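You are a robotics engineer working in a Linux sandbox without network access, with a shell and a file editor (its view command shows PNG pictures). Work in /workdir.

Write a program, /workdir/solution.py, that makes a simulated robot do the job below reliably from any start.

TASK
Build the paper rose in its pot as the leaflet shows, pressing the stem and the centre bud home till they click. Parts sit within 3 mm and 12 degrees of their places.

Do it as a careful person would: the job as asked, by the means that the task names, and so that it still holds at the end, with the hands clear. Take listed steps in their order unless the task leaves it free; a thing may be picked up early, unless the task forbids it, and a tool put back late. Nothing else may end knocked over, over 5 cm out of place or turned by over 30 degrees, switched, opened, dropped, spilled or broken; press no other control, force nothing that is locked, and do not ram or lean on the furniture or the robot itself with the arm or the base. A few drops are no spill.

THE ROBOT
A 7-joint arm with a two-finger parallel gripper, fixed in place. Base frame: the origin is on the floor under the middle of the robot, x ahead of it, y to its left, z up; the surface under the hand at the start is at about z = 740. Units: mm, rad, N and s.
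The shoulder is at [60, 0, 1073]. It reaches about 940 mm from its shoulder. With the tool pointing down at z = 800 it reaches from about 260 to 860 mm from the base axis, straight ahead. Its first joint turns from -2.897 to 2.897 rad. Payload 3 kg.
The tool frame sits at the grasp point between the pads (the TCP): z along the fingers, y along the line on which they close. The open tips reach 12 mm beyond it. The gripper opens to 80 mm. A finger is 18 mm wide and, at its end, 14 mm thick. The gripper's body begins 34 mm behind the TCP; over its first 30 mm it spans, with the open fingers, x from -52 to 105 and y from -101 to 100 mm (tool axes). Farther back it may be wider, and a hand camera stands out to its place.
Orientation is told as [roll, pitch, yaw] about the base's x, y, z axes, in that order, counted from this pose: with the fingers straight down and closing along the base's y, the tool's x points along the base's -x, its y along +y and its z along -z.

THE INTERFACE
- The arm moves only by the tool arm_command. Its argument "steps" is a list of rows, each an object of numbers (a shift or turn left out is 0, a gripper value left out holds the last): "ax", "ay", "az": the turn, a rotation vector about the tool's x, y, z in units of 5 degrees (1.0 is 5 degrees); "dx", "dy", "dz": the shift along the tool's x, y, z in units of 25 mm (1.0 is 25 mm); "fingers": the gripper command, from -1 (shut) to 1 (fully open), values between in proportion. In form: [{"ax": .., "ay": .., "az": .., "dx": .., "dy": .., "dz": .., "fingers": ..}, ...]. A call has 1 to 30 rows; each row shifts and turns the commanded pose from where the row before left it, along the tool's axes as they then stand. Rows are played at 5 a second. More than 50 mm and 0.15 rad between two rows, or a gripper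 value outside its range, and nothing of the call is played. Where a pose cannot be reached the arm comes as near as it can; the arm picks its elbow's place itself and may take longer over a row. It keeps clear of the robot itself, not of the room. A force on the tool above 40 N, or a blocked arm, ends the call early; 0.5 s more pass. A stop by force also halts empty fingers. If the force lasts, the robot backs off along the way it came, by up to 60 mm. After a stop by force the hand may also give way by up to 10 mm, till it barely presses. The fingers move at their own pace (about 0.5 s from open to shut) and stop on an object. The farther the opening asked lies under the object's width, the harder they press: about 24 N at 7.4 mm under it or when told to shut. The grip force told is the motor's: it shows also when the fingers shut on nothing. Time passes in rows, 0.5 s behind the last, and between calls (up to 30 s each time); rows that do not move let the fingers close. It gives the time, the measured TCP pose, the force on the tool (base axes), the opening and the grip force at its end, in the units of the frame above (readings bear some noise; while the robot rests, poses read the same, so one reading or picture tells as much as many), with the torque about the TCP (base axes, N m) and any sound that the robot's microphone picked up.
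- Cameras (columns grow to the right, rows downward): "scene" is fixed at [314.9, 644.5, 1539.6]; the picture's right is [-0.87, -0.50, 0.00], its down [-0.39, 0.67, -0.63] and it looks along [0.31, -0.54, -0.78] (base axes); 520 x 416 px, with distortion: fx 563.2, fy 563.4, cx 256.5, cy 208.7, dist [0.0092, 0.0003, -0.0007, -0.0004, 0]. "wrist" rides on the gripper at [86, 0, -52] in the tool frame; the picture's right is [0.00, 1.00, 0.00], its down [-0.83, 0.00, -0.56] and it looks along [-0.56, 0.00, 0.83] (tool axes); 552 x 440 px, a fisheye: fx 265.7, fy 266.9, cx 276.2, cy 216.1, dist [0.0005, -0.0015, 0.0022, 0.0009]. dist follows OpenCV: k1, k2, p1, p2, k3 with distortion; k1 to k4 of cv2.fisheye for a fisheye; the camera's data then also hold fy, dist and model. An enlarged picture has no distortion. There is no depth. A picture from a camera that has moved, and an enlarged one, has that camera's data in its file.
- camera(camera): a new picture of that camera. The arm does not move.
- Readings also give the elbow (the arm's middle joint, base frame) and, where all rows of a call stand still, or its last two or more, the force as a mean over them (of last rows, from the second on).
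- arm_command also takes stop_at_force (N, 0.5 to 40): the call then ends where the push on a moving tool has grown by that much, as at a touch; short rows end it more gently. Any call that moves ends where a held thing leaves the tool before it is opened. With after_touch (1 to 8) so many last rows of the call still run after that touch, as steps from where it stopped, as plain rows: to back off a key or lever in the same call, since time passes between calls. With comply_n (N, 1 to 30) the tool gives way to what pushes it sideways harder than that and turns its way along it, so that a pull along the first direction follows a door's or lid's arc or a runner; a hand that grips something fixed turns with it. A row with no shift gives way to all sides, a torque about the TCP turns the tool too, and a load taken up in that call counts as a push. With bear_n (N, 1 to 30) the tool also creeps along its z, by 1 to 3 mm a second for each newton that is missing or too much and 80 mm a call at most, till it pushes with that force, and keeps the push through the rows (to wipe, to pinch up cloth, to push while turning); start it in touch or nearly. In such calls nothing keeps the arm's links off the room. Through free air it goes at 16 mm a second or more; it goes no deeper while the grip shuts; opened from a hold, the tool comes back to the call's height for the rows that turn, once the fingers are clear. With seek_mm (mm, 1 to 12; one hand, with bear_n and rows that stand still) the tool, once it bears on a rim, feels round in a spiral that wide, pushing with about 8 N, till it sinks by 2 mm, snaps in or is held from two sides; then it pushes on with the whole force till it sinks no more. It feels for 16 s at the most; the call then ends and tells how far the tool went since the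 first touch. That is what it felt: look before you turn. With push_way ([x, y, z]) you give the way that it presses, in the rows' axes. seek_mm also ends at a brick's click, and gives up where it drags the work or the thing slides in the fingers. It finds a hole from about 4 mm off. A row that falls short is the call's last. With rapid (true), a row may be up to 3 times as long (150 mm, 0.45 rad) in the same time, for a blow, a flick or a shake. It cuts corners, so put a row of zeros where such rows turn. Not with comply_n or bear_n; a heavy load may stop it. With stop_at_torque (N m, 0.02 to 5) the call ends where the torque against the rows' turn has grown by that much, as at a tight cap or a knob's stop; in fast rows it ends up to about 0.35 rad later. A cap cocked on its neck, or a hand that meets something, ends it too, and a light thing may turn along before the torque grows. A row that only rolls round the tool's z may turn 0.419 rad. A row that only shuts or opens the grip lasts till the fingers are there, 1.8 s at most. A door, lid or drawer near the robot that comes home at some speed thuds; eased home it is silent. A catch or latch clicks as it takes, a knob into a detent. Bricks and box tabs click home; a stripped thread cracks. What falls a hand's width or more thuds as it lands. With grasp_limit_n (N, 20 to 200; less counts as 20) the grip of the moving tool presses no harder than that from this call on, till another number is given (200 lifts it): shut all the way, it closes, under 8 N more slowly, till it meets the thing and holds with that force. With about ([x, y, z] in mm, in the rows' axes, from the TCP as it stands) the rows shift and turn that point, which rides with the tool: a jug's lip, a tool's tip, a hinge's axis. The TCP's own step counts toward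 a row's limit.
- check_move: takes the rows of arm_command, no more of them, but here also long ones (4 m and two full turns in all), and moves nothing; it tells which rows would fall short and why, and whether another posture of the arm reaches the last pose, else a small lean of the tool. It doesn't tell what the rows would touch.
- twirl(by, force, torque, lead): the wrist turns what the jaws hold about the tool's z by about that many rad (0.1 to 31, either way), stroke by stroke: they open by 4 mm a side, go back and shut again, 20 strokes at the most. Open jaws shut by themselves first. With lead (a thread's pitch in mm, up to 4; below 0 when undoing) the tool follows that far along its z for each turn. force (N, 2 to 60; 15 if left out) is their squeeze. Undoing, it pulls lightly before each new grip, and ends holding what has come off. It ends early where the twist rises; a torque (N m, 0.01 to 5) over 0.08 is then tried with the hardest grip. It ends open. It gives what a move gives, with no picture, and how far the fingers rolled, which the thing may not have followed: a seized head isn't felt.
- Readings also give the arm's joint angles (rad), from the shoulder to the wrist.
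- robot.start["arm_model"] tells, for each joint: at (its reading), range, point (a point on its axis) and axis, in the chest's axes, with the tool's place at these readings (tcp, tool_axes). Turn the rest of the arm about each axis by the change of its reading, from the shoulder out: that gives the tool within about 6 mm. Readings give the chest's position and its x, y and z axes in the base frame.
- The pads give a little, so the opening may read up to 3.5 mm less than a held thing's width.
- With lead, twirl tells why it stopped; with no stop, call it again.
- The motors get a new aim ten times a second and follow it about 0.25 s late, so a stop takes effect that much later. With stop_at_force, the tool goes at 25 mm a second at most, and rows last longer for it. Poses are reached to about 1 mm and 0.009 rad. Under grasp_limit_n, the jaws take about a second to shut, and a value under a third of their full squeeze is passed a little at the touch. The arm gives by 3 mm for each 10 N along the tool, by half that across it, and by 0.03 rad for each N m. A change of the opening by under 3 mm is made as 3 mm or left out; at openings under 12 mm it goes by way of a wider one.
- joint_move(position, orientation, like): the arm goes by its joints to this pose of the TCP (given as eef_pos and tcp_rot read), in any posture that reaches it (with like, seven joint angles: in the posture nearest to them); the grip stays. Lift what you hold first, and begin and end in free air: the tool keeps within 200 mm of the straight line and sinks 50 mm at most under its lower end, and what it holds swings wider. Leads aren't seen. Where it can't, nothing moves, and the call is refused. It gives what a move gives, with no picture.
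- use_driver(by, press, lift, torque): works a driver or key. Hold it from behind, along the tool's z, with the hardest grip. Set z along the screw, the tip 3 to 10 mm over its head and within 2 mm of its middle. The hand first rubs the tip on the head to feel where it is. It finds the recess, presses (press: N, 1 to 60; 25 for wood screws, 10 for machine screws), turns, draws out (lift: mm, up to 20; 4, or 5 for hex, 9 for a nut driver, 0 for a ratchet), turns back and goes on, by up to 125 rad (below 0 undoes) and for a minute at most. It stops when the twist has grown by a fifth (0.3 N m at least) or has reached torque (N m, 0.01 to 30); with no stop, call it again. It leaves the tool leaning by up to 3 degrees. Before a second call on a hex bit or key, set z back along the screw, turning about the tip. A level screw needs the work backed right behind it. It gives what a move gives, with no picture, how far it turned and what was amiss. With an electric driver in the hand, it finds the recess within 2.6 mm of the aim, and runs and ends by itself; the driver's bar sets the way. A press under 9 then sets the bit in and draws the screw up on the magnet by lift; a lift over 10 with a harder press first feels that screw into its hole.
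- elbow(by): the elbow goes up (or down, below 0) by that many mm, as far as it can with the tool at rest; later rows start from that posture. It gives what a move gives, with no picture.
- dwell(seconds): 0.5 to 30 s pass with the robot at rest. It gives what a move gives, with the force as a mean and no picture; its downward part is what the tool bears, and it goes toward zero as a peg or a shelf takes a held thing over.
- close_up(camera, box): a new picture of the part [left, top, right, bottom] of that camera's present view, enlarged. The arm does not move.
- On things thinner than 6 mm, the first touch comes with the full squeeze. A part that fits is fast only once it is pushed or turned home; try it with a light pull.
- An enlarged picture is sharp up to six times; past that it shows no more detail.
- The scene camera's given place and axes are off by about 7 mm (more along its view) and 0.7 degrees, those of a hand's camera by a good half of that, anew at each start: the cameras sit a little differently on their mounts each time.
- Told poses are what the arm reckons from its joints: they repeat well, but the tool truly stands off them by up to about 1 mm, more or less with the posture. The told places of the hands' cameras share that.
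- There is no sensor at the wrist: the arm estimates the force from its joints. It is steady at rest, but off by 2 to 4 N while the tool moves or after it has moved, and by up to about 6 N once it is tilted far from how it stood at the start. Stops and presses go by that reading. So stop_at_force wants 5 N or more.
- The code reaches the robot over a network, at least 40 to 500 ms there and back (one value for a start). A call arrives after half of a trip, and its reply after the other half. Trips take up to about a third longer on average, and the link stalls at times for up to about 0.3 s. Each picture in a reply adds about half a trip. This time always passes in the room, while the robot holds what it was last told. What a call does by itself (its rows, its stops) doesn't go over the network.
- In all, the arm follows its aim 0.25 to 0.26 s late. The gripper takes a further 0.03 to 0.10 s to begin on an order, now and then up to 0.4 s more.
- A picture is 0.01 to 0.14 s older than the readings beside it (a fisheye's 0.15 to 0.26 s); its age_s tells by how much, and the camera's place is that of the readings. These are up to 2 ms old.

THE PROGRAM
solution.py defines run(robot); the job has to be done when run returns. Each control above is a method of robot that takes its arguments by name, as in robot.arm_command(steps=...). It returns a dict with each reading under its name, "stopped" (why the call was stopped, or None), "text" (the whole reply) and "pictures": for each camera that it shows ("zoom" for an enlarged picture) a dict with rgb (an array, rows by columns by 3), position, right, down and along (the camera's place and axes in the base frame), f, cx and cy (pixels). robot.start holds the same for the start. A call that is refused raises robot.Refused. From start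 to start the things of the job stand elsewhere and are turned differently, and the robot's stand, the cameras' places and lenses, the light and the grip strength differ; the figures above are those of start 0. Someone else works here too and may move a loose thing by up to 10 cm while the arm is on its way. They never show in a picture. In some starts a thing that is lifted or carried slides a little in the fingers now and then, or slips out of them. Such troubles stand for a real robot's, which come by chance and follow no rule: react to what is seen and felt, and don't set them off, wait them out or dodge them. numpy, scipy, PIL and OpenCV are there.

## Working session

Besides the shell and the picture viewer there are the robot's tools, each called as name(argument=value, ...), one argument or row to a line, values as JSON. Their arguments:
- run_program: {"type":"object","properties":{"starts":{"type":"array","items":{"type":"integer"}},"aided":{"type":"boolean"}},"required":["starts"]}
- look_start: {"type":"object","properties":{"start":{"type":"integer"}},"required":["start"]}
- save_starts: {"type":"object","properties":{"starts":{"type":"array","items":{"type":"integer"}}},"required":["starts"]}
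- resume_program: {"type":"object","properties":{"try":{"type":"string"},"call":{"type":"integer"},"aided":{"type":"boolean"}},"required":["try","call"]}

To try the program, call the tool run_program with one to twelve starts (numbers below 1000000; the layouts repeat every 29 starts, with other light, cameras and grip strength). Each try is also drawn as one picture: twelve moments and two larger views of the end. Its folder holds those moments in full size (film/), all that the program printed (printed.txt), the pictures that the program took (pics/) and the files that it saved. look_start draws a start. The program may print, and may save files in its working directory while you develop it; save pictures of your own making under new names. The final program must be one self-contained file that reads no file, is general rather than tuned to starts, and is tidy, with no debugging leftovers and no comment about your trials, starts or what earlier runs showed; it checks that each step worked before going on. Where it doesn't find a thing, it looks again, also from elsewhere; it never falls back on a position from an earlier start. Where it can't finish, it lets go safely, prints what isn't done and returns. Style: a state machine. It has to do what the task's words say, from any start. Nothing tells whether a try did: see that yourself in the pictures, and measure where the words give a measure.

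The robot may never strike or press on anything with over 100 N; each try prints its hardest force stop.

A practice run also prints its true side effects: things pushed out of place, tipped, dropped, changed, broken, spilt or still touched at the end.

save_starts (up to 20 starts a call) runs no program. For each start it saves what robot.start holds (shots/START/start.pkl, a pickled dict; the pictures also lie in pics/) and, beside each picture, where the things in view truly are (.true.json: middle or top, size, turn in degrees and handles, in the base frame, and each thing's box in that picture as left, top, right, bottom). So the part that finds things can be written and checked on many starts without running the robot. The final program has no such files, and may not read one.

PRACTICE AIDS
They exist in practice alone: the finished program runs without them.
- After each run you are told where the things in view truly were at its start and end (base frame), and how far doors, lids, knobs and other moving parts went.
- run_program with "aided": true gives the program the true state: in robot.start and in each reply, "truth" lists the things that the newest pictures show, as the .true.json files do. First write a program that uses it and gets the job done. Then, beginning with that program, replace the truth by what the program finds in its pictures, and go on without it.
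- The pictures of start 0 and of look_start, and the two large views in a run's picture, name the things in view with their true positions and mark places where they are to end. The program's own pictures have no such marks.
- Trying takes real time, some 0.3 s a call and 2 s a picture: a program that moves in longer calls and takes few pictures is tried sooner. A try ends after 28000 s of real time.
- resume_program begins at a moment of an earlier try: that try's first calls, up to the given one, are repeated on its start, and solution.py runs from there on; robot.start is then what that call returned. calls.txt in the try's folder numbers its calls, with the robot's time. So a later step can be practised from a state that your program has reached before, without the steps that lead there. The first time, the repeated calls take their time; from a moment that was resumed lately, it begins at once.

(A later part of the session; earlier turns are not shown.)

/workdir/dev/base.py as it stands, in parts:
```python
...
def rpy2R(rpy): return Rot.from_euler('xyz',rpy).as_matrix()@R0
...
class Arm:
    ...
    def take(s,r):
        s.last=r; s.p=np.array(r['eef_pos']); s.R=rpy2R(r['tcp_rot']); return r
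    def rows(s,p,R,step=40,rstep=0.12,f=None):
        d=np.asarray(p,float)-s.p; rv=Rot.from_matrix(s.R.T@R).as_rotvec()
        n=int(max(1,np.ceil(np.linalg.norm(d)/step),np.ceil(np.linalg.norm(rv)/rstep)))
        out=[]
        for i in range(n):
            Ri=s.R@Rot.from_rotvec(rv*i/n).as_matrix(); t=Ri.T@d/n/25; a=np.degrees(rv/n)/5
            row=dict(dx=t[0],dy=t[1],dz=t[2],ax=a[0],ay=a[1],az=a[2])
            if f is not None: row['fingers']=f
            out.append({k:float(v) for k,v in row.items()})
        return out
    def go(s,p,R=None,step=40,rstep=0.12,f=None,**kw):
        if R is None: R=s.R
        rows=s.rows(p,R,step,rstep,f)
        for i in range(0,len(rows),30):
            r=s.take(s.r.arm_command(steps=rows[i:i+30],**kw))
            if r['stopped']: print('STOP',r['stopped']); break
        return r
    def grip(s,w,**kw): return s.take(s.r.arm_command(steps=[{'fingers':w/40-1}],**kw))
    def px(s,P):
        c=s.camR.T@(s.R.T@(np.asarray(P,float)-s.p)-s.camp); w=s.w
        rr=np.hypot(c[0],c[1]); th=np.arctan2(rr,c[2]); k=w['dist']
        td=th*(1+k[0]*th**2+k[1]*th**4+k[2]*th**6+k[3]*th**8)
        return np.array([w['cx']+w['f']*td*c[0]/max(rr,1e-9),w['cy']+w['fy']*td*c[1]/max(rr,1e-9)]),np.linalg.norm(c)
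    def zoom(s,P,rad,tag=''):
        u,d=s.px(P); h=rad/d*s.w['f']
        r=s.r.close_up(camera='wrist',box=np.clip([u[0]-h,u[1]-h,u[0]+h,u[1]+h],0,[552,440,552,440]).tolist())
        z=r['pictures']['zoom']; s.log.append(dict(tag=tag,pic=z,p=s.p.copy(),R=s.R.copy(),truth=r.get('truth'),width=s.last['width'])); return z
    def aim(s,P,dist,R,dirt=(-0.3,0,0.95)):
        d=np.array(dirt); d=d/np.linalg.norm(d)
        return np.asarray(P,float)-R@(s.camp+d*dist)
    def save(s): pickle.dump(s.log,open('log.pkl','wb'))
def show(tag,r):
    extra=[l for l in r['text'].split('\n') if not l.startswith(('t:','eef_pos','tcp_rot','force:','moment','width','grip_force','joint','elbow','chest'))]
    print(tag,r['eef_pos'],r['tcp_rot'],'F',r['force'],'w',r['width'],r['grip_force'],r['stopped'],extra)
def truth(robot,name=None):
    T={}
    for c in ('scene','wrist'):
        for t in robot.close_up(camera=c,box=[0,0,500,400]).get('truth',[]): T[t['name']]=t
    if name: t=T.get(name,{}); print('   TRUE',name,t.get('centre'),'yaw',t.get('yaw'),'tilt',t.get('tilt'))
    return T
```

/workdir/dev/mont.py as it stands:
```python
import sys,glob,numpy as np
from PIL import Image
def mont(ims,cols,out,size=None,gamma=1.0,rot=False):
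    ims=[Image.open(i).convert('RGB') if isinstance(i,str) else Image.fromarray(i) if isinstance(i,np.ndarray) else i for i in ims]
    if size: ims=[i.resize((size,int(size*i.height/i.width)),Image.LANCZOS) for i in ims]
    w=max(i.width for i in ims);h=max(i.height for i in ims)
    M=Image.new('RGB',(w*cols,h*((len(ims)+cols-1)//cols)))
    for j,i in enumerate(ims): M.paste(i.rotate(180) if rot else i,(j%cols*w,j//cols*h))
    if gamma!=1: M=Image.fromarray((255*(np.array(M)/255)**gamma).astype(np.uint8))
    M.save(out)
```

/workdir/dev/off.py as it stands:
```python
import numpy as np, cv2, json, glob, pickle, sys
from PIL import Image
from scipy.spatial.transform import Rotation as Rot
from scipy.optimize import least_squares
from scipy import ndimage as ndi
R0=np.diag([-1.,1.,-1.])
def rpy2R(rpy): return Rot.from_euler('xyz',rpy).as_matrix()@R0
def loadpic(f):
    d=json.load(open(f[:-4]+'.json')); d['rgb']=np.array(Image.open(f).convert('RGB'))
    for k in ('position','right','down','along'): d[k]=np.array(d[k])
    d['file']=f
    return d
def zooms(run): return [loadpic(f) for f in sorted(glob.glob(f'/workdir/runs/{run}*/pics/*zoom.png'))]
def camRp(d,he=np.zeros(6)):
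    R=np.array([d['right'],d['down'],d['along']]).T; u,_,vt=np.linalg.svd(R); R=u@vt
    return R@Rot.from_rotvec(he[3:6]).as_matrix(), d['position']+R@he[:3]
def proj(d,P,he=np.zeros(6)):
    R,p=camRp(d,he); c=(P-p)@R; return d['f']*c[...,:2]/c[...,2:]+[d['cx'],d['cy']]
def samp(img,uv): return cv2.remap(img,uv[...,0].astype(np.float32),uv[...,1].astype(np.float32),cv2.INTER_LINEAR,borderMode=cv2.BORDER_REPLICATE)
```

run_program(
  starts=[0],
  aided=true,
)

```text
start 0: the program ran to its end; ended at 48 s after 45 calls; force stops 0; side effects: none; picture: runs/012_start0/film.png
truly, at the start (base frame, mm): leaf sprig middle [686.0, 428.0, 764.0], turned -109.0 degrees; green calyx middle [460.0, 68.0, 750.0], turned -34.0 degrees; white petal layer middle [622.0, -5.0, 760.0], turned 178.0 degrees; cream petal layer middle [605.0, 373.0, 760.0], turned 100.0 degrees; pale pink petal layer middle [564.0, 282.0, 760.0], turned -62.0 degrees; deep pink petal layer middle [597.0, -76.0, 760.0], turned -47.0 degrees; red petal layer middle [693.0, 333.0, 760.0], turned 164.0 degrees; rose stem middle [687.0, 295.0, 798.0], turned -90.0 degrees; centre bud middle [569.0, 177.0, 757.0], turned -18.0 degrees; plaster-filled flower pot middle [657.0, 190.0, 774.0], turned -90.0 degrees; rose project board middle [617.0, 190.0, 754.0], turned -90.0 degrees
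truly, at the end (base frame, mm): leaf sprig middle [686.0, 428.0, 764.0], turned -109.0 degrees; green calyx middle [460.0, 68.0, 750.0], turned -34.0 degrees; white petal layer middle [622.0, -5.0, 760.0], turned 178.0 degrees; cream petal layer middle [605.0, 373.0, 760.0], turned 100.0 degrees; pale pink petal layer middle [564.0, 282.0, 760.0], turned -62.0 degrees; deep pink petal layer middle [597.0, -76.0, 760.0], turned -47.0 degrees; red petal layer middle [693.0, 333.0, 760.0], turned 164.0 degrees; rose stem middle [687.0, 295.0, 798.0], turned -90.0 degrees; centre bud middle [569.0, 177.0, 757.0], turned -18.0 degrees; plaster-filled flower pot middle [657.0, 190.0, 774.0], turned -90.0 degrees; rose project board middle [617.0, 190.0, 754.0], turned -90.0 degrees; rose leaflet middle [876.0, 156.0, 873.0], turned -90.0 degrees
10.6
[0.3 0.  0. ] 1 err [0.2 0.7 0.6] [0. 2. 0.] [0.0, 0.3, 1.9] 11.4
[0.3 0.  0. ] 1 err [-0.1  0.7  0.6] [0. 2. 0.] [0.1, 0.3, 1.7] 12.2
[0.3 0.  0. ] 1 err [-0.  -0.4  0.6] [0. 2. 0.] [0.9, 0.2, 1.3] 13.0
[-0.3  0.   0. ] 1 err [ 0.3 -0.3  0.5] [0. 2. 0.] [0.5, -0.1, 1.4] 13.8
[-0.3  0.   0. ] 1 err [0.1 0.6 0.5] [0. 2. 0.] [0.4, -0.1, 0.8] 14.6
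[-0.3  0.   0. ] 1 err [0.5 0.5 0.6] [0. 2. 0.] [0.4, -0.1, 0.8] 15.4
[-0.3  0.   0. ] 1 err [-0.3  0.1  0.6] [0. 2. 0.] [1.3, 0.2, 1.4] 16.2
[-0.3  0.   0. ] 1 err [-0.   0.2  0.6] [0. 2. 0.] [1.2, 0.2, 1.0] 17.1
[-0.3  0.   0. ] 1 err [0.3 0.2 0.6] [0. 2. 0.] [1.2, 0.3, 1.4] 17.9
[0.  0.3 0. ] 1 err [ 0.3 -0.1  0.6] [0. 2. 0.] [1.4, 0.4, 1.2] 18.7
[0.  0.3 0. ] 1 err [-0.1  0.2  0.6] [0. 2. 0.] [0.9, 0.3, 0.4] 19.5
[0.  0.3 0. ] 1 err [-0.1 -0.2  0.7] [0. 2. 0.] [0.9, 0.4, 0.3] 20.3
[0.  0.3 0. ] 1 err [-0.1 -0.5  0.6] [0. 2. 0.] [0.9, 0.1, 0.4] 21.1
[ 0.  -0.3  0. ] 1 err [-0.1 -0.2  0.6] [0. 2. 0.] [0.9, 0.2, 0.3] 21.9
[ 0.  -0.3  0. ] 1 err [-0.1  0.1  0.6] [0. 2. 0.] [1.0, 0.2, 0.6] 22.7
[ 0.  -0.3  0. ] 1 err [-0.1  0.4  0.6] [0. 2. 0.] [0.8, 0.4, 0.5] 23.5
[ 0.  -0.3  0. ] 1 err [0.7 0.2 0.5] [0. 2. 0.] [0.9, 0.3, -0.1] 24.3
[ 0.  0. -2.] 1 err [0.4 0.  0.5] [0. 2. 0.] [0.0, 0.2, 0.8] 25.1
[ 0.  0. -2.] 1 err [ 0.5 -0.1  0.3] [0. 2. 0.] [0.9, 1.1, -0.1] 25.9
[ 0.  0. -2.] 1 err [0.6 0.1 0.5] [0. 2. 0.] [0.5, 0.8, 0.4] 26.8
[ 0.  0. -2.] 1 err [0.5 0.2 0.4] [0. 2. 0.] [2.1, 0.3, 0.4] 27.6
[ 0.  0. -2.] 1 err [0.4 0.1 1.1] [0. 2. 0.] [2.0, 0.7, 0.7] 28.4
[ 0.  0. -2.] 1 err [0.3 0.  0.6] [0. 2. 0.] [3.6, 1.2, 3.0] 29.2
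[  0.   0. -10.] 5 err [ 0.4 -0.1  0.5] [0. 2. 0.] [0.4, -0.8, 0.7] 30.8
[  0.   0. -10.] 5 err [ 0.4 -0.1  0.5] [0. 2. 0.] [1.9, -2.5, -0.1] 32.4
[ 0.  0. 10.] 1 err [ 0.2 -0.3  0.8] [0. 2. 0.] [0.7, 1.6, 0.3] 33.2
[ 0.  0. 10.] 1 err [ 0.2 -0.3  0.7] [0. 2. 0.] [1.5, -1.0, -2.3] 34.0
[  0.   0. -10.] 5 err [ 0.5 -0.5  0.9] [0. 2. 0.] [1.5, -0.7, 0.6] 35.6
[  0.   0. -10.] 5 err [ 0.6 -0.1  0.8] [0. 2. 0.] [3.3, -0.7, 1.2] 37.2
[ 0.  0. 20.] 1 err [ 0.2 -0.4  0. ] [0. 3. 0.] [2.5, 0.7, -1.8] 38.0
[  0.   0. -20.] 10 err [0.3 0.5 0.8] [0. 2. 0.] [1.9, -0.7, 1.7] 40.6
[ 0.  0. 20.] 1 err [-0.1  0.   0.3] [0. 2. 0.] [3.5, 0.8, -1.2] 41.4
[  0.   0. -20.] 10 err [0.5 0.4 0.7] [0. 2. 0.] [1.0, 1.2, 1.0] 44.0
[0. 0. 0.] 3 err [0.5 0.4 0.9] [0. 2. 0.] [0.9, 0.7, 0.9] 45.2
[0. 0. 0.] 3 err [0.5 0.4 0.9] [0. 2. 0.] [0.7, 0.9, 1.1] 46.5
[0. 0. 0.] 3 err [0.5 0.4 0.9] [0. 2. 0.] [0.9, 1.1, 0.8] 47.7
```

```bash
cd /workdir; cat runs/012_start0/printed.txt
```

```text
[0. 0. 0.] 1 err [ 0.  -0.1  0.4] [0. 2. 0.] [-0.5, 1.6, 0.9] 3.1
[0. 0. 0.] 1 err [ 0.  -0.1  0.4] [0. 2. 0.] [-0.2, 1.5, 0.7] 4.0
[0. 0. 0.] 1 err [ 0.  -0.1  0.4] [0. 2. 0.] [-0.5, 1.5, 0.6] 4.8
[0. 0. 0.] 1 err [ 0.  -0.1  0.4] [0. 2. 0.] [-0.3, 1.6, 0.7] 8.2
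[0.3 0.  0. ] 1 err [0.5 0.4 0.4] [0. 2. 0.] [-0.2, 1.4, 0.1] 9.0
[0.3 0.  0. ] 1 err [0.  0.2 0.6] [0. 2. 0.] [0.2, 0.7, -0.1] 9.8
[0.3 0.  0. ] 1 err [-0.3  0.2  0.6] [0. 2. 0.] [0.4, 0.6, 0.1] 10.6
[0.3 0.  0. ] 1 err [0.2 0.7 0.6] [0. 2. 0.] [0.0, 0.3, 1.9] 11.4
[0.3 0.  0. ] 1 err [-0.1  0.7  0.6] [0. 2. 0.] [0.1, 0.3, 1.7] 12.2
[0.3 0.  0. ] 1 err [-0.  -0.4  0.6] [0. 2. 0.] [0.9, 0.2, 1.3] 13.0
[-0.3  0.   0. ] 1 err [ 0.3 -0.3  0.5] [0. 2. 0.] [0.5, -0.1, 1.4] 13.8
[-0.3  0.   0. ] 1 err [0.1 0.6 0.5] [0. 2. 0.] [0.4, -0.1, 0.8] 14.6
[-0.3  0.   0. ] 1 err [0.5 0.5 0.6] [0. 2. 0.] [0.4, -0.1, 0.8] 15.4
[-0.3  0.   0. ] 1 err [-0.3  0.1  0.6] [0. 2. 0.] [1.3, 0.2, 1.4] 16.2
[-0.3  0.   0. ] 1 err [-0.   0.2  0.6] [0. 2. 0.] [1.2, 0.2, 1.0] 17.1
[-0.3  0.   0. ] 1 err [0.3 0.2 0.6] [0. 2. 0.] [1.2, 0.3, 1.4] 17.9
[0.  0.3 0. ] 1 err [ 0.3 -0.1  0.6] [0. 2. 0.] [1.4, 0.4, 1.2] 18.7
[0.  0.3 0. ] 1 err [-0.1  0.2  0.6] [0. 2. 0.] [0.9, 0.3, 0.4] 19.5
[0.  0.3 0. ] 1 err [-0.1 -0.2  0.7] [0. 2. 0.] [0.9, 0.4, 0.3] 20.3
[0.  0.3 0. ] 1 err [-0.1 -0.5  0.6] [0. 2. 0.] [0.9, 0.1, 0.4] 21.1
[ 0.  -0.3  0. ] 1 err [-0.1 -0.2  0.6] [0. 2. 0.] [0.9, 0.2, 0.3] 21.9
[ 0.  -0.3  0. ] 1 err [-0.1  0.1  0.6] [0. 2. 0.] [1.0, 0.2, 0.6] 22.7
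[ 0.  -0.3  0. ] 1 err [-0.1  0.4  0.6] [0. 2. 0.] [0.8, 0.4, 0.5] 23.5
[ 0.  -0.3  0. ] 1 err [0.7 0.2 0.5] [0. 2. 0.] [0.9, 0.3, -0.1] 24.3
[ 0.  0. -2.] 1 err [0.4 0.  0.5] [0. 2. 0.] [0.0, 0.2, 0.8] 25.1
[ 0.  0. -2.] 1 err [ 0.5 -0.1  0.3] [0. 2. 0.] [0.9, 1.1, -0.1] 25.9
[ 0.  0. -2.] 1 err [0.6 0.1 0.5] [0. 2. 0.] [0.5, 0.8, 0.4] 26.8
[ 0.  0. -2.] 1 err [0.5 0.2 0.4] [0. 2. 0.] [2.1, 0.3, 0.4] 27.6
[ 0.  0. -2.] 1 err [0.4 0.1 1.1] [0. 2. 0.] [2.0, 0.7, 0.7] 28.4
[ 0.  0. -2.] 1 err [0.3 0.  0.6] [0. 2. 0.] [3.6, 1.2, 3.0] 29.2
[  0.   0. -10.] 5 err [ 0.4 -0.1  0.5] [0. 2. 0.] [0.4, -0.8, 0.7] 30.8
[  0.   0. -10.] 5 err [ 0.4 -0.1  0.5] [0. 2. 0.] [1.9, -2.5, -0.1] 32.4
[ 0.  0. 10.] 1 err [ 0.2 -0.3  0.8] [0. 2. 0.] [0.7, 1.6, 0.3] 33.2
[ 0.  0. 10.] 1 err [ 0.2 -0.3  0.7] [0. 2. 0.] [1.5, -1.0, -2.3] 34.0
[  0.   0. -10.] 5 err [ 0.5 -0.5  0.9] [0. 2. 0.] [1.5, -0.7, 0.6] 35.6
[  0.   0. -10.] 5 err [ 0.6 -0.1  0.8] [0. 2. 0.] [3.3, -0.7, 1.2] 37.2
[ 0.  0. 20.] 1 err [ 0.2 -0.4  0. ] [0. 3. 0.] [2.5, 0.7, -1.8] 38.0
[  0.   0. -20.] 10 err [0.3 0.5 0.8] [0. 2. 0.] [1.9, -0.7, 1.7] 40.6
[ 0.  0. 20.] 1 err [-0.1  0.   0.3] [0. 2. 0.] [3.5, 0.8, -1.2] 41.4
[  0.   0. -20.] 10 err [0.5 0.4 0.7] [0. 2. 0.] [1.0, 1.2, 1.0] 44.0
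[0. 0. 0.] 3 err [0.5 0.4 0.9] [0. 2. 0.] [0.9, 0.7, 0.9] 45.2
[0. 0. 0.] 3 err [0.5 0.4 0.9] [0. 2. 0.] [0.7, 0.9, 1.1] 46.5
[0. 0. 0.] 3 err [0.5 0.4 0.9] [0. 2. 0.] [0.9, 1.1, 0.8] 47.7
```

```bash
cd /workdir; python3 - <<'E'
s=open('dev/base.py').read()
a=s.index("    def rows("); b=s.index("    def grip(")
s=s[:a]+'''    def go(s,p,R=None,step=40,rstep=0.12,f=None,**kw):
        if R is None: R=s.cR
        p=np.asarray(p,float); d=p-s.cp; rv=Rot.from_matrix(s.cR.T@R).as_rotvec()
        if np.linalg.norm(rv)<1e-4: rv=rv*0
        n=int(max(1,np.ceil(np.linalg.norm(d)/step),np.ceil(np.linalg.norm(rv)/rstep)))
        rows=[]
        for i in range(n):
            Ri=s.cR@Rot.from_rotvec(rv*i/n).as_matrix(); t=Ri.T@d/n/25; a=np.degrees(rv/n)/5
            row=dict(dx=t[0],dy=t[1],dz=t[2],ax=a[0],ay=a[1],az=a[2])
            if f is not None: row['fingers']=f
            rows.append({k:float(v) for k,v in row.items()})
        for i in range(0,len(rows),30):
            r=s.take(s.r.arm_command(steps=rows[i:i+30],**kw))
            if r['stopped']:
                s.cp=s.cp+d*((s.p-s.cp)@d)/(d@d); s.cR=R if not rv.any() else s.R; return r
        s.cp=p; s.cR=R
        return r
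    def fine(s,p):
        p=np.asarray(p,float); s.go(p)
        for i in range(5):
            e=p-s.p
            if np.linalg.norm(e[:2])<0.25: break
            s.go(s.cp+e*[.8,.8,0])
'''+s[b:]
s=s.replace("print(tag,r['eef_pos'],r['tcp_rot'],'F',r['force'],'w',r['width'],r['grip_force'],r['stopped'],extra)","print(tag,r['eef_pos'],'F',r['force'],'w',r['width'],r['grip_force'],'STOP' if r['stopped'] else '',[e[:60] for e in extra if not e.startswith(('stopped in','mean'))])")
open('dev/base.py','w').write(s)
E
cat > dev/p3.py <<'E'
def run(robot):
    A=Arm(robot); T={t['name']:t for t in robot.start['truth']}
    R=rpy2R([0,0,0])
    A.go([687,295,900],R,f=-0.4); A.fine([687,295,842]); A.grip(0); A.go([687,295,905],step=10)
    A.go([657,190,905]); A.fine([657,190,894])
    show('down',A.go(A.cp+[0,0,-40],step=4,stop_at_force=6))
    show('press',A.go(A.cp+[0,0,-8],step=2,stop_at_force=20))
    A.go(A.cp+[0,0,4]); A.grip(30); A.go([657,190,930])
    def do(name,w,tipz,yaw,ydrop,low,tests=()):
        t=truth(robot)[name]; c=np.array(t['centre']); foot=t['foot_top_z'][0]
        R=rpy2R([0,0,np.radians(yaw)])
        A.go([c[0],c[1],930],R,f=(w+12)/40-1); A.fine([c[0],c[1],foot+tipz+12+25]); A.go(A.cp+[0,0,-25],step=8)
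        show(name+' grip',A.grip(0,grasp_limit_n=20)); A.take(robot.dwell(seconds=1)); show('   ',A.last); truth(robot,name)
        A.go([c[0],c[1],930],step=20); truth(robot,name)
        R=rpy2R([0,0,np.radians(ydrop)])
        h=tipz+12
        A.go([657,190,930],R); A.fine([657,190,873+h+4]); A.zoom(A.p+[0,0,-h+5],42,name); truth(robot,name)
        for dx,dy in list(tests)+[(0,0)]:
            A.fine([657+dx,190+dy,873+h+3]); p0=A.p.copy()
            r=A.go(A.cp+[0,0,-10],step=1,stop_at_force=5); show('  try %s'%(p0-[657,190,0]).round(1)[:2],r)
            if (dx,dy)!=(0,0): A.go([A.cp[0],A.cp[1],873+h+3],step=5); 
        truth(robot,name)
        show('  low',A.go([A.cp[0],A.cp[1],low+h],step=2,stop_at_force=6)); truth(robot,name)
        show('  open',A.grip(A.last['width']+8)); A.go([657,190,930],step=15); truth(robot,name); A.zoom([657,190,840],55,name)
    do('leaf sprig',14,21,-19+90,90,809,[(1,0),(1.5,0),(2,0),(-1.5,0),(0,1.5)]) if False else do('leaf sprig',14,21,71,90,809,[(1,0),(1.5,0),(2,0),(-1.5,0),(0,1.5)])
    do('green calyx',42,12,0,0,830,[(1,0),(1.5,0),(-1.5,0),(0,1.5)])
    do('white petal layer',62,8,0,0,848,[(1,0),(1.5,0),(-1.5,0),(0,1.5)])
    do('cream petal layer',54,10,0,0,861)
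    do('pale pink petal layer',45,10,0,0,863)
    do('deep pink petal layer',37,10,0,0,865)
    A.save()
E
sed -i "s/^    do('leaf sprig'.*/    do('leaf sprig',14,21,71,90,809,[(1,0),(1.5,0),(2,0),(-1.5,0),(0,1.5)])/" dev/p3.py
cat dev/base.py dev/p3.py > solution.py
```

```text
(no output)
```

run_program(
  starts=[0],
  aided=true,
)

```text
start 0: the program ran to its end; ended at 321 s after 358 calls; force stops 0; side effects: none; picture: runs/013_start0/film.png
truly, at the start (base frame, mm): leaf sprig middle [686.0, 428.0, 764.0], turned -109.0 degrees; green calyx middle [460.0, 68.0, 750.0], turned -34.0 degrees; white petal layer middle [622.0, -5.0, 760.0], turned 178.0 degrees; cream petal layer middle [605.0, 373.0, 760.0], turned 100.0 degrees; pale pink petal layer middle [564.0, 282.0, 760.0], turned -62.0 degrees; deep pink petal layer middle [597.0, -76.0, 760.0], turned -47.0 degrees; red petal layer middle [693.0, 333.0, 760.0], turned 164.0 degrees; rose stem middle [687.0, 295.0, 798.0], turned -90.0 degrees; centre bud middle [569.0, 177.0, 757.0], turned -18.0 degrees; plaster-filled flower pot middle [657.0, 190.0, 774.0], turned -90.0 degrees; rose project board middle [617.0, 190.0, 754.0], turned -90.0 degrees
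truly, at the end (base frame, mm): leaf sprig middle [658.0, 190.0, 814.0], turned -92.0 degrees; green calyx middle [641.0, 197.0, 812.0], turned -18.0 degrees; white petal layer middle [657.0, 190.0, 840.0], turned 178.0 degrees; cream petal layer middle [658.0, 190.0, 843.0], turned 100.0 degrees; pale pink petal layer middle [657.0, 190.0, 846.0], turned -62.0 degrees; deep pink petal layer middle [657.0, 190.0, 849.0], turned -47.0 degrees; red petal layer middle [693.0, 333.0, 760.0], turned 164.0 degrees; rose stem middle [657.0, 190.0, 824.0], turned -89.0 degrees; centre bud middle [570.0, 179.0, 757.0], turned 67.0 degrees; plaster-filled flower pot middle [657.0, 190.0, 774.0], turned -90.0 degrees; rose project board middle [617.0, 190.0, 754.0], turned -90.0 degrees; rose leaflet middle [876.0, 156.0, 873.0], turned -90.0 degrees
657.7, 190.0, 868.5] F [1.5, -0.1, 1.7] w 57.2 18.6  []
   TRUE white petal layer [657.0, 190.0, 857.0] yaw 178.0 tilt 0
  open [657.7, 190.0, 868.5] F [1.0, 0.1, 1.4] w 65.3 0.0  []
   TRUE white petal layer [658.0, 190.0, 840.0] yaw 178.0 tilt 0
cream petal layer grip [605.1, 372.4, 770.9] F [1.6, -1.1, -0.5] w 48.4 18.2  []
    [605.1, 372.4, 770.9] F [1.6, -1.0, -0.7] w 47.8 17.1  []
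   TRUE cream petal layer [605.0, 373.0, 760.0] yaw 100.0 tilt 0
   TRUE cream petal layer [603.0, 373.0, 919.0] yaw 100.0 tilt 0
   TRUE cream petal layer [657.0, 191.0, 888.0] yaw 101.0 tilt 0
  try [-0.3 -0.3] [656.6, 190.0, 888.4] F [1.2, -0.3, 1.1] w 47.8 17.1  []
   TRUE cream petal layer [657.0, 190.0, 877.0] yaw 101.0 tilt 0
  low [656.9, 189.9, 883.7] F [0.9, -0.5, -0.4] w 47.8 16.7  []
   TRUE cream petal layer [657.0, 190.0, 873.0] yaw 101.0 tilt 0
  open [656.8, 189.8, 883.8] F [0.9, -0.5, -0.4] w 55.9 0.1  []
   TRUE cream petal layer [657.0, 190.0, 843.0] yaw 101.0 tilt 0
pale pink petal layer grip [564.2, 282.1, 771.7] F [3.3, -0.9, -1.8] w 41.1 18.4  []
    [564.2, 282.0, 771.7] F [3.2, -1.1, -1.6] w 41.1 18.7  []
   TRUE pale pink petal layer [564.0, 282.0, 760.0] yaw -62.0 tilt 0
   TRUE pale pink petal layer [563.0, 282.0, 920.0] yaw -62.0 tilt 0
   TRUE pale pink petal layer [657.0, 191.0, 889.0] yaw -62.0 tilt 0
  try [-0.6  0.1] [656.8, 189.6, 889.3] F [1.3, -0.1, 1.1] w 41.1 18.3  []
   TRUE pale pink petal layer [657.0, 190.0, 878.0] yaw -62.0 tilt 0
  low [657.0, 189.6, 886.1] F [1.5, 1.7, 0.4] w 41.1 18.5  []
   TRUE pale pink petal layer [657.0, 190.0, 875.0] yaw -62.0 tilt 0
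  open [657.0, 189.6, 886.2] F [1.8, 1.7, 0.1] w 49.1 0.0  []
   TRUE pale pink petal layer [657.0, 190.0, 846.0] yaw -62.0 tilt 0
deep pink petal layer grip [596.5, -75.8, 772.1] F [2.0, -1.6, 2.1] w 32.2 18.1  []
    [596.5, -75.8, 772.1] F [2.0, -1.6, 1.8] w 32.0 18.8  []
   TRUE deep pink petal layer [597.0, -76.0, 760.0] yaw -47.0 tilt 0
   TRUE deep pink petal layer [596.0, -76.0, 919.0] yaw -47.0 tilt 0
   TRUE deep pink petal layer [658.0, 190.0, 888.0] yaw -47.0 tilt 0
  try [0.4 0. ] [656.7, 189.9, 888.8] F [3.7, 0.2, 0.9] w 32.0 18.8  []
   TRUE deep pink petal layer [657.0, 190.0, 877.0] yaw -47.0 tilt 0
  low [656.9, 189.7, 888.0] F [1.9, 0.1, 0.8] w 32.0 18.7  []
   TRUE deep pink petal layer [657.0, 190.0, 876.0] yaw -47.0 tilt 0
  open [656.9, 189.7, 888.0] F [1.9, -0.2, 1.0] w 40.0 0.0  []
   TRUE deep pink petal layer [657.0, 190.0, 849.0] yaw -47.0 tilt 0
```

```bash
cd /workdir; cat runs/013_start0/printed.txt; python3 -c "
import sys; sys.path.insert(0,'dev')
from mont import *
L=pickle=__import__('pickle').load(open('runs/013_start0/log.pkl','rb'))
mont([l['pic']['rgb'] for l in L],4,'pics/a.png',size=400,gamma=0.7,rot=True)"
```

```text
down [657.2, 190.3, 869.0] F [1.8, -0.2, 1.0] w 5.2 23.8 STOP []
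press [658.2, 190.0, 867.2] F [2.3, -1.0, 9.8] w 5.2 23.7  ['heard: snap']
leaf sprig grip [685.9, 427.4, 781.6] F [4.0, 0.7, 3.1] w 13.0 17.0  []
    [685.9, 427.4, 781.6] F [3.8, 0.8, 3.1] w 13.0 16.8  []
   TRUE leaf sprig [686.0, 428.0, 764.0] yaw -109.0 tilt 1
   TRUE leaf sprig [686.0, 428.0, 912.0] yaw -109.0 tilt 1
   TRUE leaf sprig [658.0, 191.0, 893.0] yaw -90.0 tilt 1
  try [0.4 0.4] [657.5, 190.4, 904.1] F [1.4, -1.4, -0.1] w 13.0 16.8 STOP []
  try [ 1.7 -0.1] [658.8, 189.7, 905.0] F [1.6, -0.5, 0.1] w 13.0 16.7 STOP []
  try [2.3 0.2] [660.0, 190.4, 905.2] F [2.1, -2.1, -0.9] w 13.0 16.7 STOP []
  try [-1.   0.2] [656.0, 190.4, 904.1] F [4.1, -1.6, 2.2] w 13.0 16.4 STOP []
  try [0.1 1.6] [657.2, 191.2, 904.1] F [2.5, -0.4, -1.5] w 13.0 16.9 STOP []
  try [-0.4 -0.9] [656.7, 189.3, 899.0] F [0.7, -1.5, -0.6] w 13.0 17.0  []
   TRUE leaf sprig [657.0, 190.0, 882.0] yaw -90.0 tilt 1
  low [657.1, 189.7, 840.8] F [0.9, 0.3, 0.8] w 13.0 17.2  []
   TRUE leaf sprig [657.0, 190.0, 824.0] yaw -90.0 tilt 1
  open [657.1, 189.7, 840.7] F [1.1, 0.0, 1.1] w 21.1 0.0  []
   TRUE leaf sprig [657.0, 190.0, 814.0] yaw -90.0 tilt 0
green calyx grip [460.0, 67.8, 763.7] F [2.8, 0.5, 0.8] w 23.7 18.4  []
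    [460.0, 67.8, 763.7] F [2.9, 0.3, 0.8] w 23.7 18.5  []
   TRUE green calyx [452.0, 68.0, 750.0] yaw -40.0 tilt 0
   TRUE green calyx [451.0, 68.0, 916.0] yaw -40.0 tilt 0
   TRUE green calyx [649.0, 190.0, 887.0] yaw -40.0 tilt 0
  try [1.2 0. ] [658.8, 190.0, 894.9] F [2.5, -1.1, 1.0] w 23.9 19.2 STOP []
  try [ 2.2 -0.1] [659.3, 190.5, 893.1] F [0.4, 0.1, -0.4] w 23.9 19.0 STOP []
  try [-1.3 -0.6] [655.2, 189.7, 890.5] F [2.5, -0.9, 0.1] w 23.9 18.8  []
  try [-0.4  1.6] [656.8, 191.8, 890.4] F [3.2, -1.2, 2.0] w 23.9 18.9  []
  try [-0.5 -0.4] [656.3, 189.7, 890.8] F [2.0, -1.2, 0.3] w 23.9 19.3  []
   TRUE green calyx [648.0, 190.0, 880.0] yaw -40.0 tilt 8
  low [655.9, 189.2, 855.0] F [0.1, 1.3, 1.1] w 23.9 18.9  []
   TRUE green calyx [648.0, 189.0, 844.0] yaw -40.0 tilt 8
  open [656.8, 189.4, 854.2] F [2.9, -1.2, -0.3] w 31.7 0.1  []
   TRUE green calyx [639.0, 199.0, 817.0] yaw -16.0 tilt 72
white petal layer grip [622.3, -5.2, 770.9] F [1.6, -0.4, 4.3] w 57.5 18.9  []
    [622.3, -5.2, 770.9] F [1.8, -0.5, 4.3] w 57.5 18.3  []
   TRUE white petal layer [622.0, -5.0, 760.0] yaw 178.0 tilt 0
   TRUE white petal layer [620.0, -6.0, 920.0] yaw 178.0 tilt 0
   TRUE white petal layer [656.0, 191.0, 887.0] yaw 178.0 tilt 0
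  try [1.2 0.3] [658.2, 189.8, 886.9] F [1.3, -0.6, -1.3] w 57.2 18.3  []
  try [2. 0.] [658.2, 189.7, 886.7] F [2.6, 0.2, 2.0] w 57.2 17.7  []
  try [-1.3  0.9] [655.9, 190.9, 894.8] F [3.4, -0.5, 0.8] w 57.2 18.1 STOP []
  try [-0.2  1.4] [657.3, 190.8, 893.4] F [1.9, 0.4, -0.8] w 57.2 18.0 STOP []
  try [0.  0.1] [657.4, 190.1, 886.3] F [2.9, -0.4, 1.3] w 57.2 18.3  []
   TRUE white petal layer [657.0, 190.0, 876.0] yaw 178.0 tilt 0
  low [657.7, 190.0, 868.5] F [1.5, -0.1, 1.7] w 57.2 18.6  []
   TRUE white petal layer [657.0, 190.0, 857.0] yaw 178.0 tilt 0
  open [657.7, 190.0, 868.5] F [1.0, 0.1, 1.4] w 65.3 0.0  []
   TRUE white petal layer [658.0, 190.0, 840.0] yaw 178.0 tilt 0
cream petal layer grip [605.1, 372.4, 770.9] F [1.6, -1.1, -0.5] w 48.4 18.2  []
    [605.1, 372.4, 770.9] F [1.6, -1.0, -0.7] w 47.8 17.1  []
   TRUE cream petal layer [605.0, 373.0, 760.0] yaw 100.0 tilt 0
   TRUE cream petal layer [603.0, 373.0, 919.0] yaw 100.0 tilt 0
   TRUE cream petal layer [657.0, 191.0, 888.0] yaw 101.0 tilt 0
  try [-0.3 -0.3] [656.6, 190.0, 888.4] F [1.2, -0.3, 1.1] w 47.8 17.1  []
   TRUE cream petal layer [657.0, 190.0, 877.0] yaw 101.0 tilt 0
  low [656.9, 189.9, 883.7] F [0.9, -0.5, -0.4] w 47.8 16.7  []
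   TRUE cream petal layer [657.0, 190.0, 873.0] yaw 101.0 tilt 0
  open [656.8, 189.8, 883.8] F [0.9, -0.5, -0.4] w 55.9 0.1  []
   TRUE cream petal layer [657.0, 190.0, 843.0] yaw 101.0 tilt 0
pale pink petal layer grip [564.2, 282.1, 771.7] F [3.3, -0.9, -1.8] w 41.1 18.4  []
    [564.2, 282.0, 771.7] F [3.2, -1.1, -1.6] w 41.1 18.7  []
   TRUE pale pink petal layer [564.0, 282.0, 760.0] yaw -62.0 tilt 0
   TRUE pale pink petal layer [563.0, 282.0, 920.0] yaw -62.0 tilt 0
   TRUE pale pink petal layer [657.0, 191.0, 889.0] yaw -62.0 tilt 0
  try [-0.6  0.1] [656.8, 189.6, 889.3] F [1.3, -0.1, 1.1] w 41.1 18.3  []
   TRUE pale pink petal layer [657.0, 190.0, 878.0] yaw -62.0 tilt 0
  low [657.0, 189.6, 886.1] F [1.5, 1.7, 0.4] w 41.1 18.5  []
   TRUE pale pink petal layer [657.0, 190.0, 875.0] yaw -62.0 tilt 0
  open [657.0, 189.6, 886.2] F [1.8, 1.7, 0.1] w 49.1 0.0  []
   TRUE pale pink petal layer [657.0, 190.0, 846.0] yaw -62.0 tilt 0
deep pink petal layer grip [596.5, -75.8, 772.1] F [2.0, -1.6, 2.1] w 32.2 18.1  []
    [596.5, -75.8, 772.1] F [2.0, -1.6, 1.8] w 32.0 18.8  []
   TRUE deep pink petal layer [597.0, -76.0, 760.0] yaw -47.0 tilt 0
   TRUE deep pink petal layer [596.0, -76.0, 919.0] yaw -47.0 tilt 0
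   TRUE deep pink petal layer [658.0, 190.0, 888.0] yaw -47.0 tilt 0
  try [0.4 0. ] [656.7, 189.9, 888.8] F [3.7, 0.2, 0.9] w 32.0 18.8  []
   TRUE deep pink petal layer [657.0, 190.0, 877.0] yaw -47.0 tilt 0
  low [656.9, 189.7, 888.0] F [1.9, 0.1, 0.8] w 32.0 18.7  []
   TRUE deep pink petal layer [657.0, 190.0, 876.0] yaw -47.0 tilt 0
  open [656.9, 189.7, 888.0] F [1.9, -0.2, 1.0] w 40.0 0.0  []
   TRUE deep pink petal layer [657.0, 190.0, 849.0] yaw -47.0 tilt 0
```

View /workdir/pics/a.png

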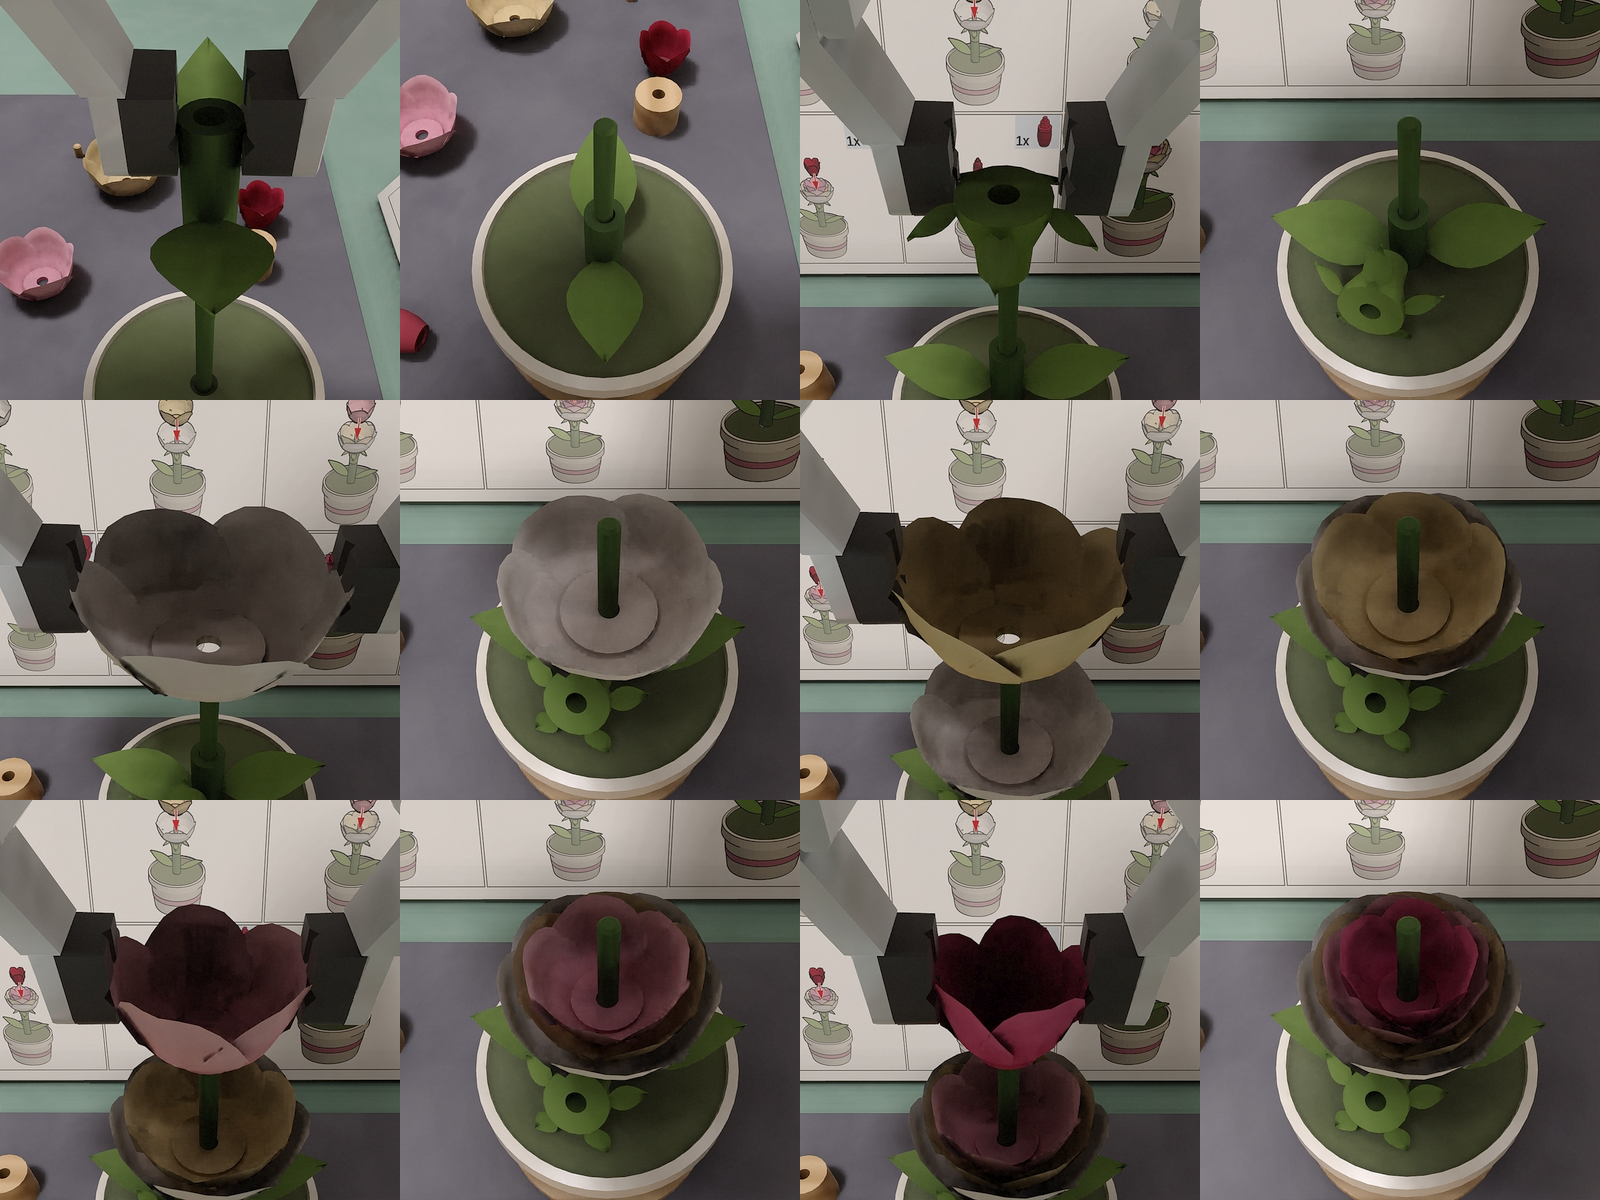

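```bash
cd /workdir/dev; cat > vis0.py <<'E'
# prototype: meshes, contour points, edge search
from off import *
def grid(P,wrap=False):
    a,b=P.shape[:2]; i,j=np.meshgrid(np.arange(a-1),np.arange(b if wrap else b-1),indexing='ij'); k=(j+1)%b
    q=np.stack([i*b+j,i*b+k,(i+1)*b+k,(i+1)*b+j],-1).reshape(-1,4)
    return P.reshape(-1,3),np.r_[q[:,[0,1,2]],q[:,[0,2,3]]]
def lathe(prof,n=20):
    a=np.arange(n)*2*np.pi/n; r,z=np.array(prof,float).T
    return grid(np.stack([np.outer(r,np.cos(a)),np.outer(r,np.sin(a)),np.outer(z,np.ones(n))],-1),True)
def join(ms):
    off=np.cumsum([0]+[len(v) for v,f in ms]); return np.concatenate([v for v,f in ms]),np.concatenate([f+o for (v,f),o in zip(ms,off)])
def Rz(a): c,s=np.cos(a),np.sin(a); return np.array([[c,-s,0],[s,c,0],[0,0,1]])
def five(m): return [(m[0]@Rz(k*2*np.pi/5).T,m[1]) for k in range(5)]
def topo(F):
    d={}
    for i,f in enumerate(F):
        for a,b in ((0,1),(1,2),(2,0)): d.setdefault((min(f[a],f[b]),max(f[a],f[b])),[]).append(i)
    return np.array(list(d)),np.array([(v[0],v[-1]) for v in d.values()])
def depth_at(uv,tri,iz):
    a,b,c=tri[:,0],tri[:,1],tri[:,2]; e1=b-a; e2=c-a; det=e1[:,0]*e2[:,1]-e1[:,1]*e2[:,0]; det=np.where(abs(det)<1e-9,1e-9,det)
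    dx=uv[:,None,0]-a[:,0]; dy=uv[:,None,1]-a[:,1]
    s=(dx*e2[:,1]-dy*e2[:,0])/det; t=(dy*e1[:,0]-dx*e1[:,1])/det
    z=np.where((s>=0)&(t>=0)&(s+t<=1),iz[:,0]+s*(iz[:,1]-iz[:,0])+t*(iz[:,2]-iz[:,0]),1e-9).max(1)
    return 1/z
def contour(V,F,E,EF,R,p,d,spacing=9):
    C=(V-p)@R; U=d['f']*C[:,:2]/C[:,2:]+[d['cx'],d['cy']]
    N=np.cross(C[F[:,1]]-C[F[:,0]],C[F[:,2]]-C[F[:,0]]); N/=np.linalg.norm(N,axis=1)[:,None]+1e-12; front=(N*C[F[:,0]]).sum(1)>0
    crease=(N[EF[:,0]]*N[EF[:,1]]).sum(1)<0.5
    sel=np.where((EF[:,0]==EF[:,1])|(front[EF[:,0]]!=front[EF[:,1]])|crease)[0]
    L=np.linalg.norm(U[E[sel,0]]-U[E[sel,1]],axis=1); cum=np.r_[0,np.cumsum(L)]; s=np.arange(spacing/2,cum[-1],spacing); k=np.searchsorted(cum,s)-1
    t=(s-cum[k])/L[k]; e=E[sel[k]]
    c=C[e[:,0]]*(1-t[:,None])+C[e[:,1]]*t[:,None]; u=d['f']*c[:,:2]/c[:,2:]+[d['cx'],d['cy']]
    T=U[e[:,1]]-U[e[:,0]]; n=np.c_[T[:,1],-T[:,0]]/L[k][:,None]
    tri=U[F]; iz=1/C[F][:,:,2]; za=depth_at(u+n*1.2,tri,iz); zb=depth_at(u-n*1.2,tri,iz)
    n*=np.where(za>=zb,1,-1)[:,None]; far=np.maximum(za,zb); near=np.minimum(za,zb)
    outer=far>1e8; ok=(near>c[:,2]-1.2)|(far>c[:,2]+1.5)&(near>c[:,2]-4)
    ok&=outer|(far>c[:,2]+3)|crease[sel[k]]
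    h,w=d['rgb'].shape[:2]; ok&=(u>6).all(1)&(u<[w-6,h-6]).all(1)
    return e[ok],t[ok],u[ok],n[ok],outer[ok]
def feat(d):
    if 'feat' not in d:
        L=np.log(cv2.GaussianBlur(d['rgb'].astype(np.float32),(0,0),1.0)+12)
        d['feat']=np.dstack([L.mean(2),1.5*(L[...,0]-L[...,1]),1.5*(L[...,2]-(L[...,0]+L[...,1])/2)]).astype(np.float32)
    return d['feat']
def search(d,u,n,w,sig):
    s=np.arange(-w,w+.01,.5); t=np.c_[-n[:,1],n[:,0]]; f=feat(d)
    pr=sum(samp(f,u[:,None]+n[:,None]*s[None,:,None]+t[:,None]*k) for k in (-3,-1.5,0,1.5,3))/5
    g=np.linalg.norm(ndi.gaussian_filter1d(pr,2,axis=1,order=1),axis=2)*2
    pk=(g>=np.roll(g,1,1))&(g>np.roll(g,-1,1)); pk[:,[0,-1]]=False
    st=g/(g+.04); sc=st**2*pk*np.exp(-s**2/2/sig**2); k=sc.argmax(1).clip(1,len(s)-2); i=np.arange(len(u))
    a,b,c=g[i,k-1],g[i,k],g[i,k+1]; off=s[k]+.25*(a-c)/np.minimum(a-2*b+c,-1e-9)
    return off.clip(-w,w),st[i,k]**2*pk[i,k]
def shapefit(meshf,x0,prior,Z,he,pose0,sched=(14,10,7,5,4,3,2.5,2,2),out=None,free=(0,1,3)):
    """pose: x,y,z,yaw (+ base rotation); per view a camera shift"""
    nx=len(x0); V,F=meshf(x0); E,EF=topo(F); base=pose0[4] if len(pose0)>4 else np.eye(3)
    x=np.r_[x0,pose0[:4],np.zeros(3*len(Z))]; xp=x.copy(); pw=np.r_[prior,[2,2,.3,.03],np.ones(3*len(Z))*.5]
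    cams=[camRp(d,he) for d in Z]
    def world(x): return meshf(x[:nx])[0]@(Rz(x[nx+3])@base).T+x[nx:nx+3]
    for sig in sched:
        W=world(x); obs=[]
        for j,d in enumerate(Z):
            R,p=cams[j]; e,t,u,n,o=contour(W,F,E,EF,R,p+x[nx+4+3*j:nx+7+3*j],d)
            off,wt=search(d,u,n,2.5*sig+1,sig); obs.append((e,t,u+n*off[:,None],n,np.sqrt(wt)*np.where(o,1,.6),o))
        def res(x):
            W=world(x); r=[]
            for j,(d,(e,t,q,n,wt,o)) in enumerate(zip(Z,obs)):
                R,p=cams[j]; c=(W[e[:,0]]*(1-t[:,None])+W[e[:,1]]*t[:,None]-p-x[nx+4+3*j:nx+7+3*j])@R
                r.append(((d['f']*c[:,:2]/c[:,2:]+[d['cx'],d['cy']]-q)*n).sum(1)*c[:,2]/d['f'])
            return np.concatenate(r)
        wt=np.concatenate([o[4] for o in obs]); r0=res(x); J=np.array([(res(x+1e-4*np.eye(len(x))[i])-r0)/1e-4 for i in range(len(x))]).T
        dx=np.zeros(len(x)); sc=sig*.06
        for it in range(8):
            r=r0+J@dx; w2=wt**2/(1+(r/sc)**2)/.35**2
            dx=np.linalg.solve(J.T@(J*w2[:,None])+np.diag(1/pw**2),-J.T@(w2*r0)-(x-xp)/pw**2)
        x=x+dx
    r=res(x); print('med |r| mm',np.median(abs(r[wt>.3])).round(3),'p80',np.percentile(abs(r[wt>.3]),80).round(3),'pose',x[nx:nx+3].round(2),np.degrees(x[nx+3]).round(1),'shift rms',x[nx+4:].std().round(2))
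    ims=[]; W=world(x)
    for j,d in enumerate(Z):
        R,p=cams[j]; e,t,u,n,o=contour(W,F,E,EF,R,p+x[nx+4+3*j:nx+7+3*j],d,6)
        im=(255*(d['rgb']/255)**.7).astype(np.uint8)
        for a,b in zip(u,o): cv2.circle(im,tuple(np.round(a*8).astype(int)),12,(0,255,255) if b else (255,255,0),-1,cv2.LINE_AA,3)
        ims.append(im)
    return x[:nx],ims
E
cat > fitcup.py <<'E'
from vis0 import *
from mont import mont
HE=pickle.load(open('he.pkl','rb'))
def cup(x):
    R,rd,hole,td,H,za,zb,zc,ra,rb,rc,W,p1,p2,p3,z0,skew,wt=x
    u=np.linspace(-1,1,9); au=abs(u)
    zr=H-za*u**2-zb*u**4-zc*u                 # rim height
    rows=[]
    for v in (0,.2,.45,.75,1):
        z=z0+(zr-z0)*v; h=(z-z0)/(H-z0)
        r=rd+(R-rd)*(h+p1*h*(1-h)+p2*h*(1-h)*(1-2*h)+p3*h*(1-h)*(1-2*h)**2)+v**.5*(ra*u+rb*u**2)+v**4*rc*u**2
        th=u*W*(1-wt*(1-v)**2)+skew*v*u**2
        rows.append(np.c_[r*np.cos(th),r*np.sin(th),z])
    return join(five(grid(np.array(rows)))+[lathe([(hole,0),(rd,0),(rd,td),(hole,td),(hole,0)])])
z9,z10,z8=zooms('009'),zooms('010'),zooms('008')
sets={'white':(z9[18:27],0,[622,-5,749,178],30),'deep':(z9[27:36],0,[597,-76,749,-47+36],17.5),'cream':(z10[9:18],0,[605,373,749,100+36],26),'pale':(z10[18:27],0,[564,282,749,-62],21.5),'red':(z8[10:19],1,[451,241,740,-75],13)}
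if __name__=='__main__':
  res={}; IM=[]
  for n,(Z,h,pose,R) in sets.items():
    x0=np.array([R,R*.47,3.4,3,22,4,5,0,0,0,0,.8,.9,.2,0,1,0,.1]); pr=np.array([1,1,.3,.3,.5,3,3,1,1,1,1,.1,.4,.4,.3,1,.05,.05])
    pose=np.array(pose,float); pose[3]=np.radians(pose[3]); pose[2]+=.6
    x,ims=shapefit(cup,x0,pr,Z,HE[h],pose); print(n,x.round(2).tolist()); res[n]=x; IM+=[ims[1],ims[3],ims[6],ims[8]]
  mont(IM,5,'../pics/a.png',size=400,rot=True); pickle.dump(res,open('cups.pkl','wb'))
E
time python3 fitcup.py
```

```text
med |r| mm 0.119 p80 0.258 pose [622.15  -4.94 749.09] 177.9 shift rms 0.48
white [30.88, 15.04, 3.3, 2.33, 22.64, 5.12, 2.5, -1.12, 0.17, 0.76, 0.52, 0.73, 1.01, 0.44, -0.02, -1.0, -0.06, 0.1]
med |r| mm 0.086 p80 0.213 pose [597.03 -75.95 748.96] -11.1 shift rms 0.35
deep [18.3, 8.73, 3.31, 2.36, 22.81, 4.27, 2.84, -0.97, 0.13, 0.5, 0.79, 0.68, 0.85, 0.62, -0.24, -0.98, -0.05, 0.09]
med |r| mm 0.147 p80 0.292 pose [605.44 372.52 749.46] 135.7 shift rms 0.36
cream [26.72, 12.82, 3.43, 2.54, 21.42, 4.08, 4.29, -0.52, 0.29, 0.7, 0.39, 0.73, 1.07, 0.34, -0.23, -2.04, -0.0, 0.09]
med |r| mm 0.099 p80 0.239 pose [564.2  281.45 749.1 ] -62.2 shift rms 0.38
pale [22.58, 10.77, 3.33, 2.33, 22.88, 5.41, 2.22, -0.08, 0.41, -0.02, 1.15, 0.71, 0.92, 0.47, -0.15, -1.03, 0.02, 0.1]
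med |r| mm 0.082 p80 0.194 pose [451.33 240.74 740.25] -75.1 shift rms 0.37
red [14.05, 6.68, 3.37, 2.79, 22.77, 3.16, 5.53, -0.1, 0.49, 0.09, 1.28, 0.78, 0.74, 0.82, -0.04, 1.23, -0.0, 0.09]
real	0m18.372s
user	0m19.546s
sys	0m3.339s
```

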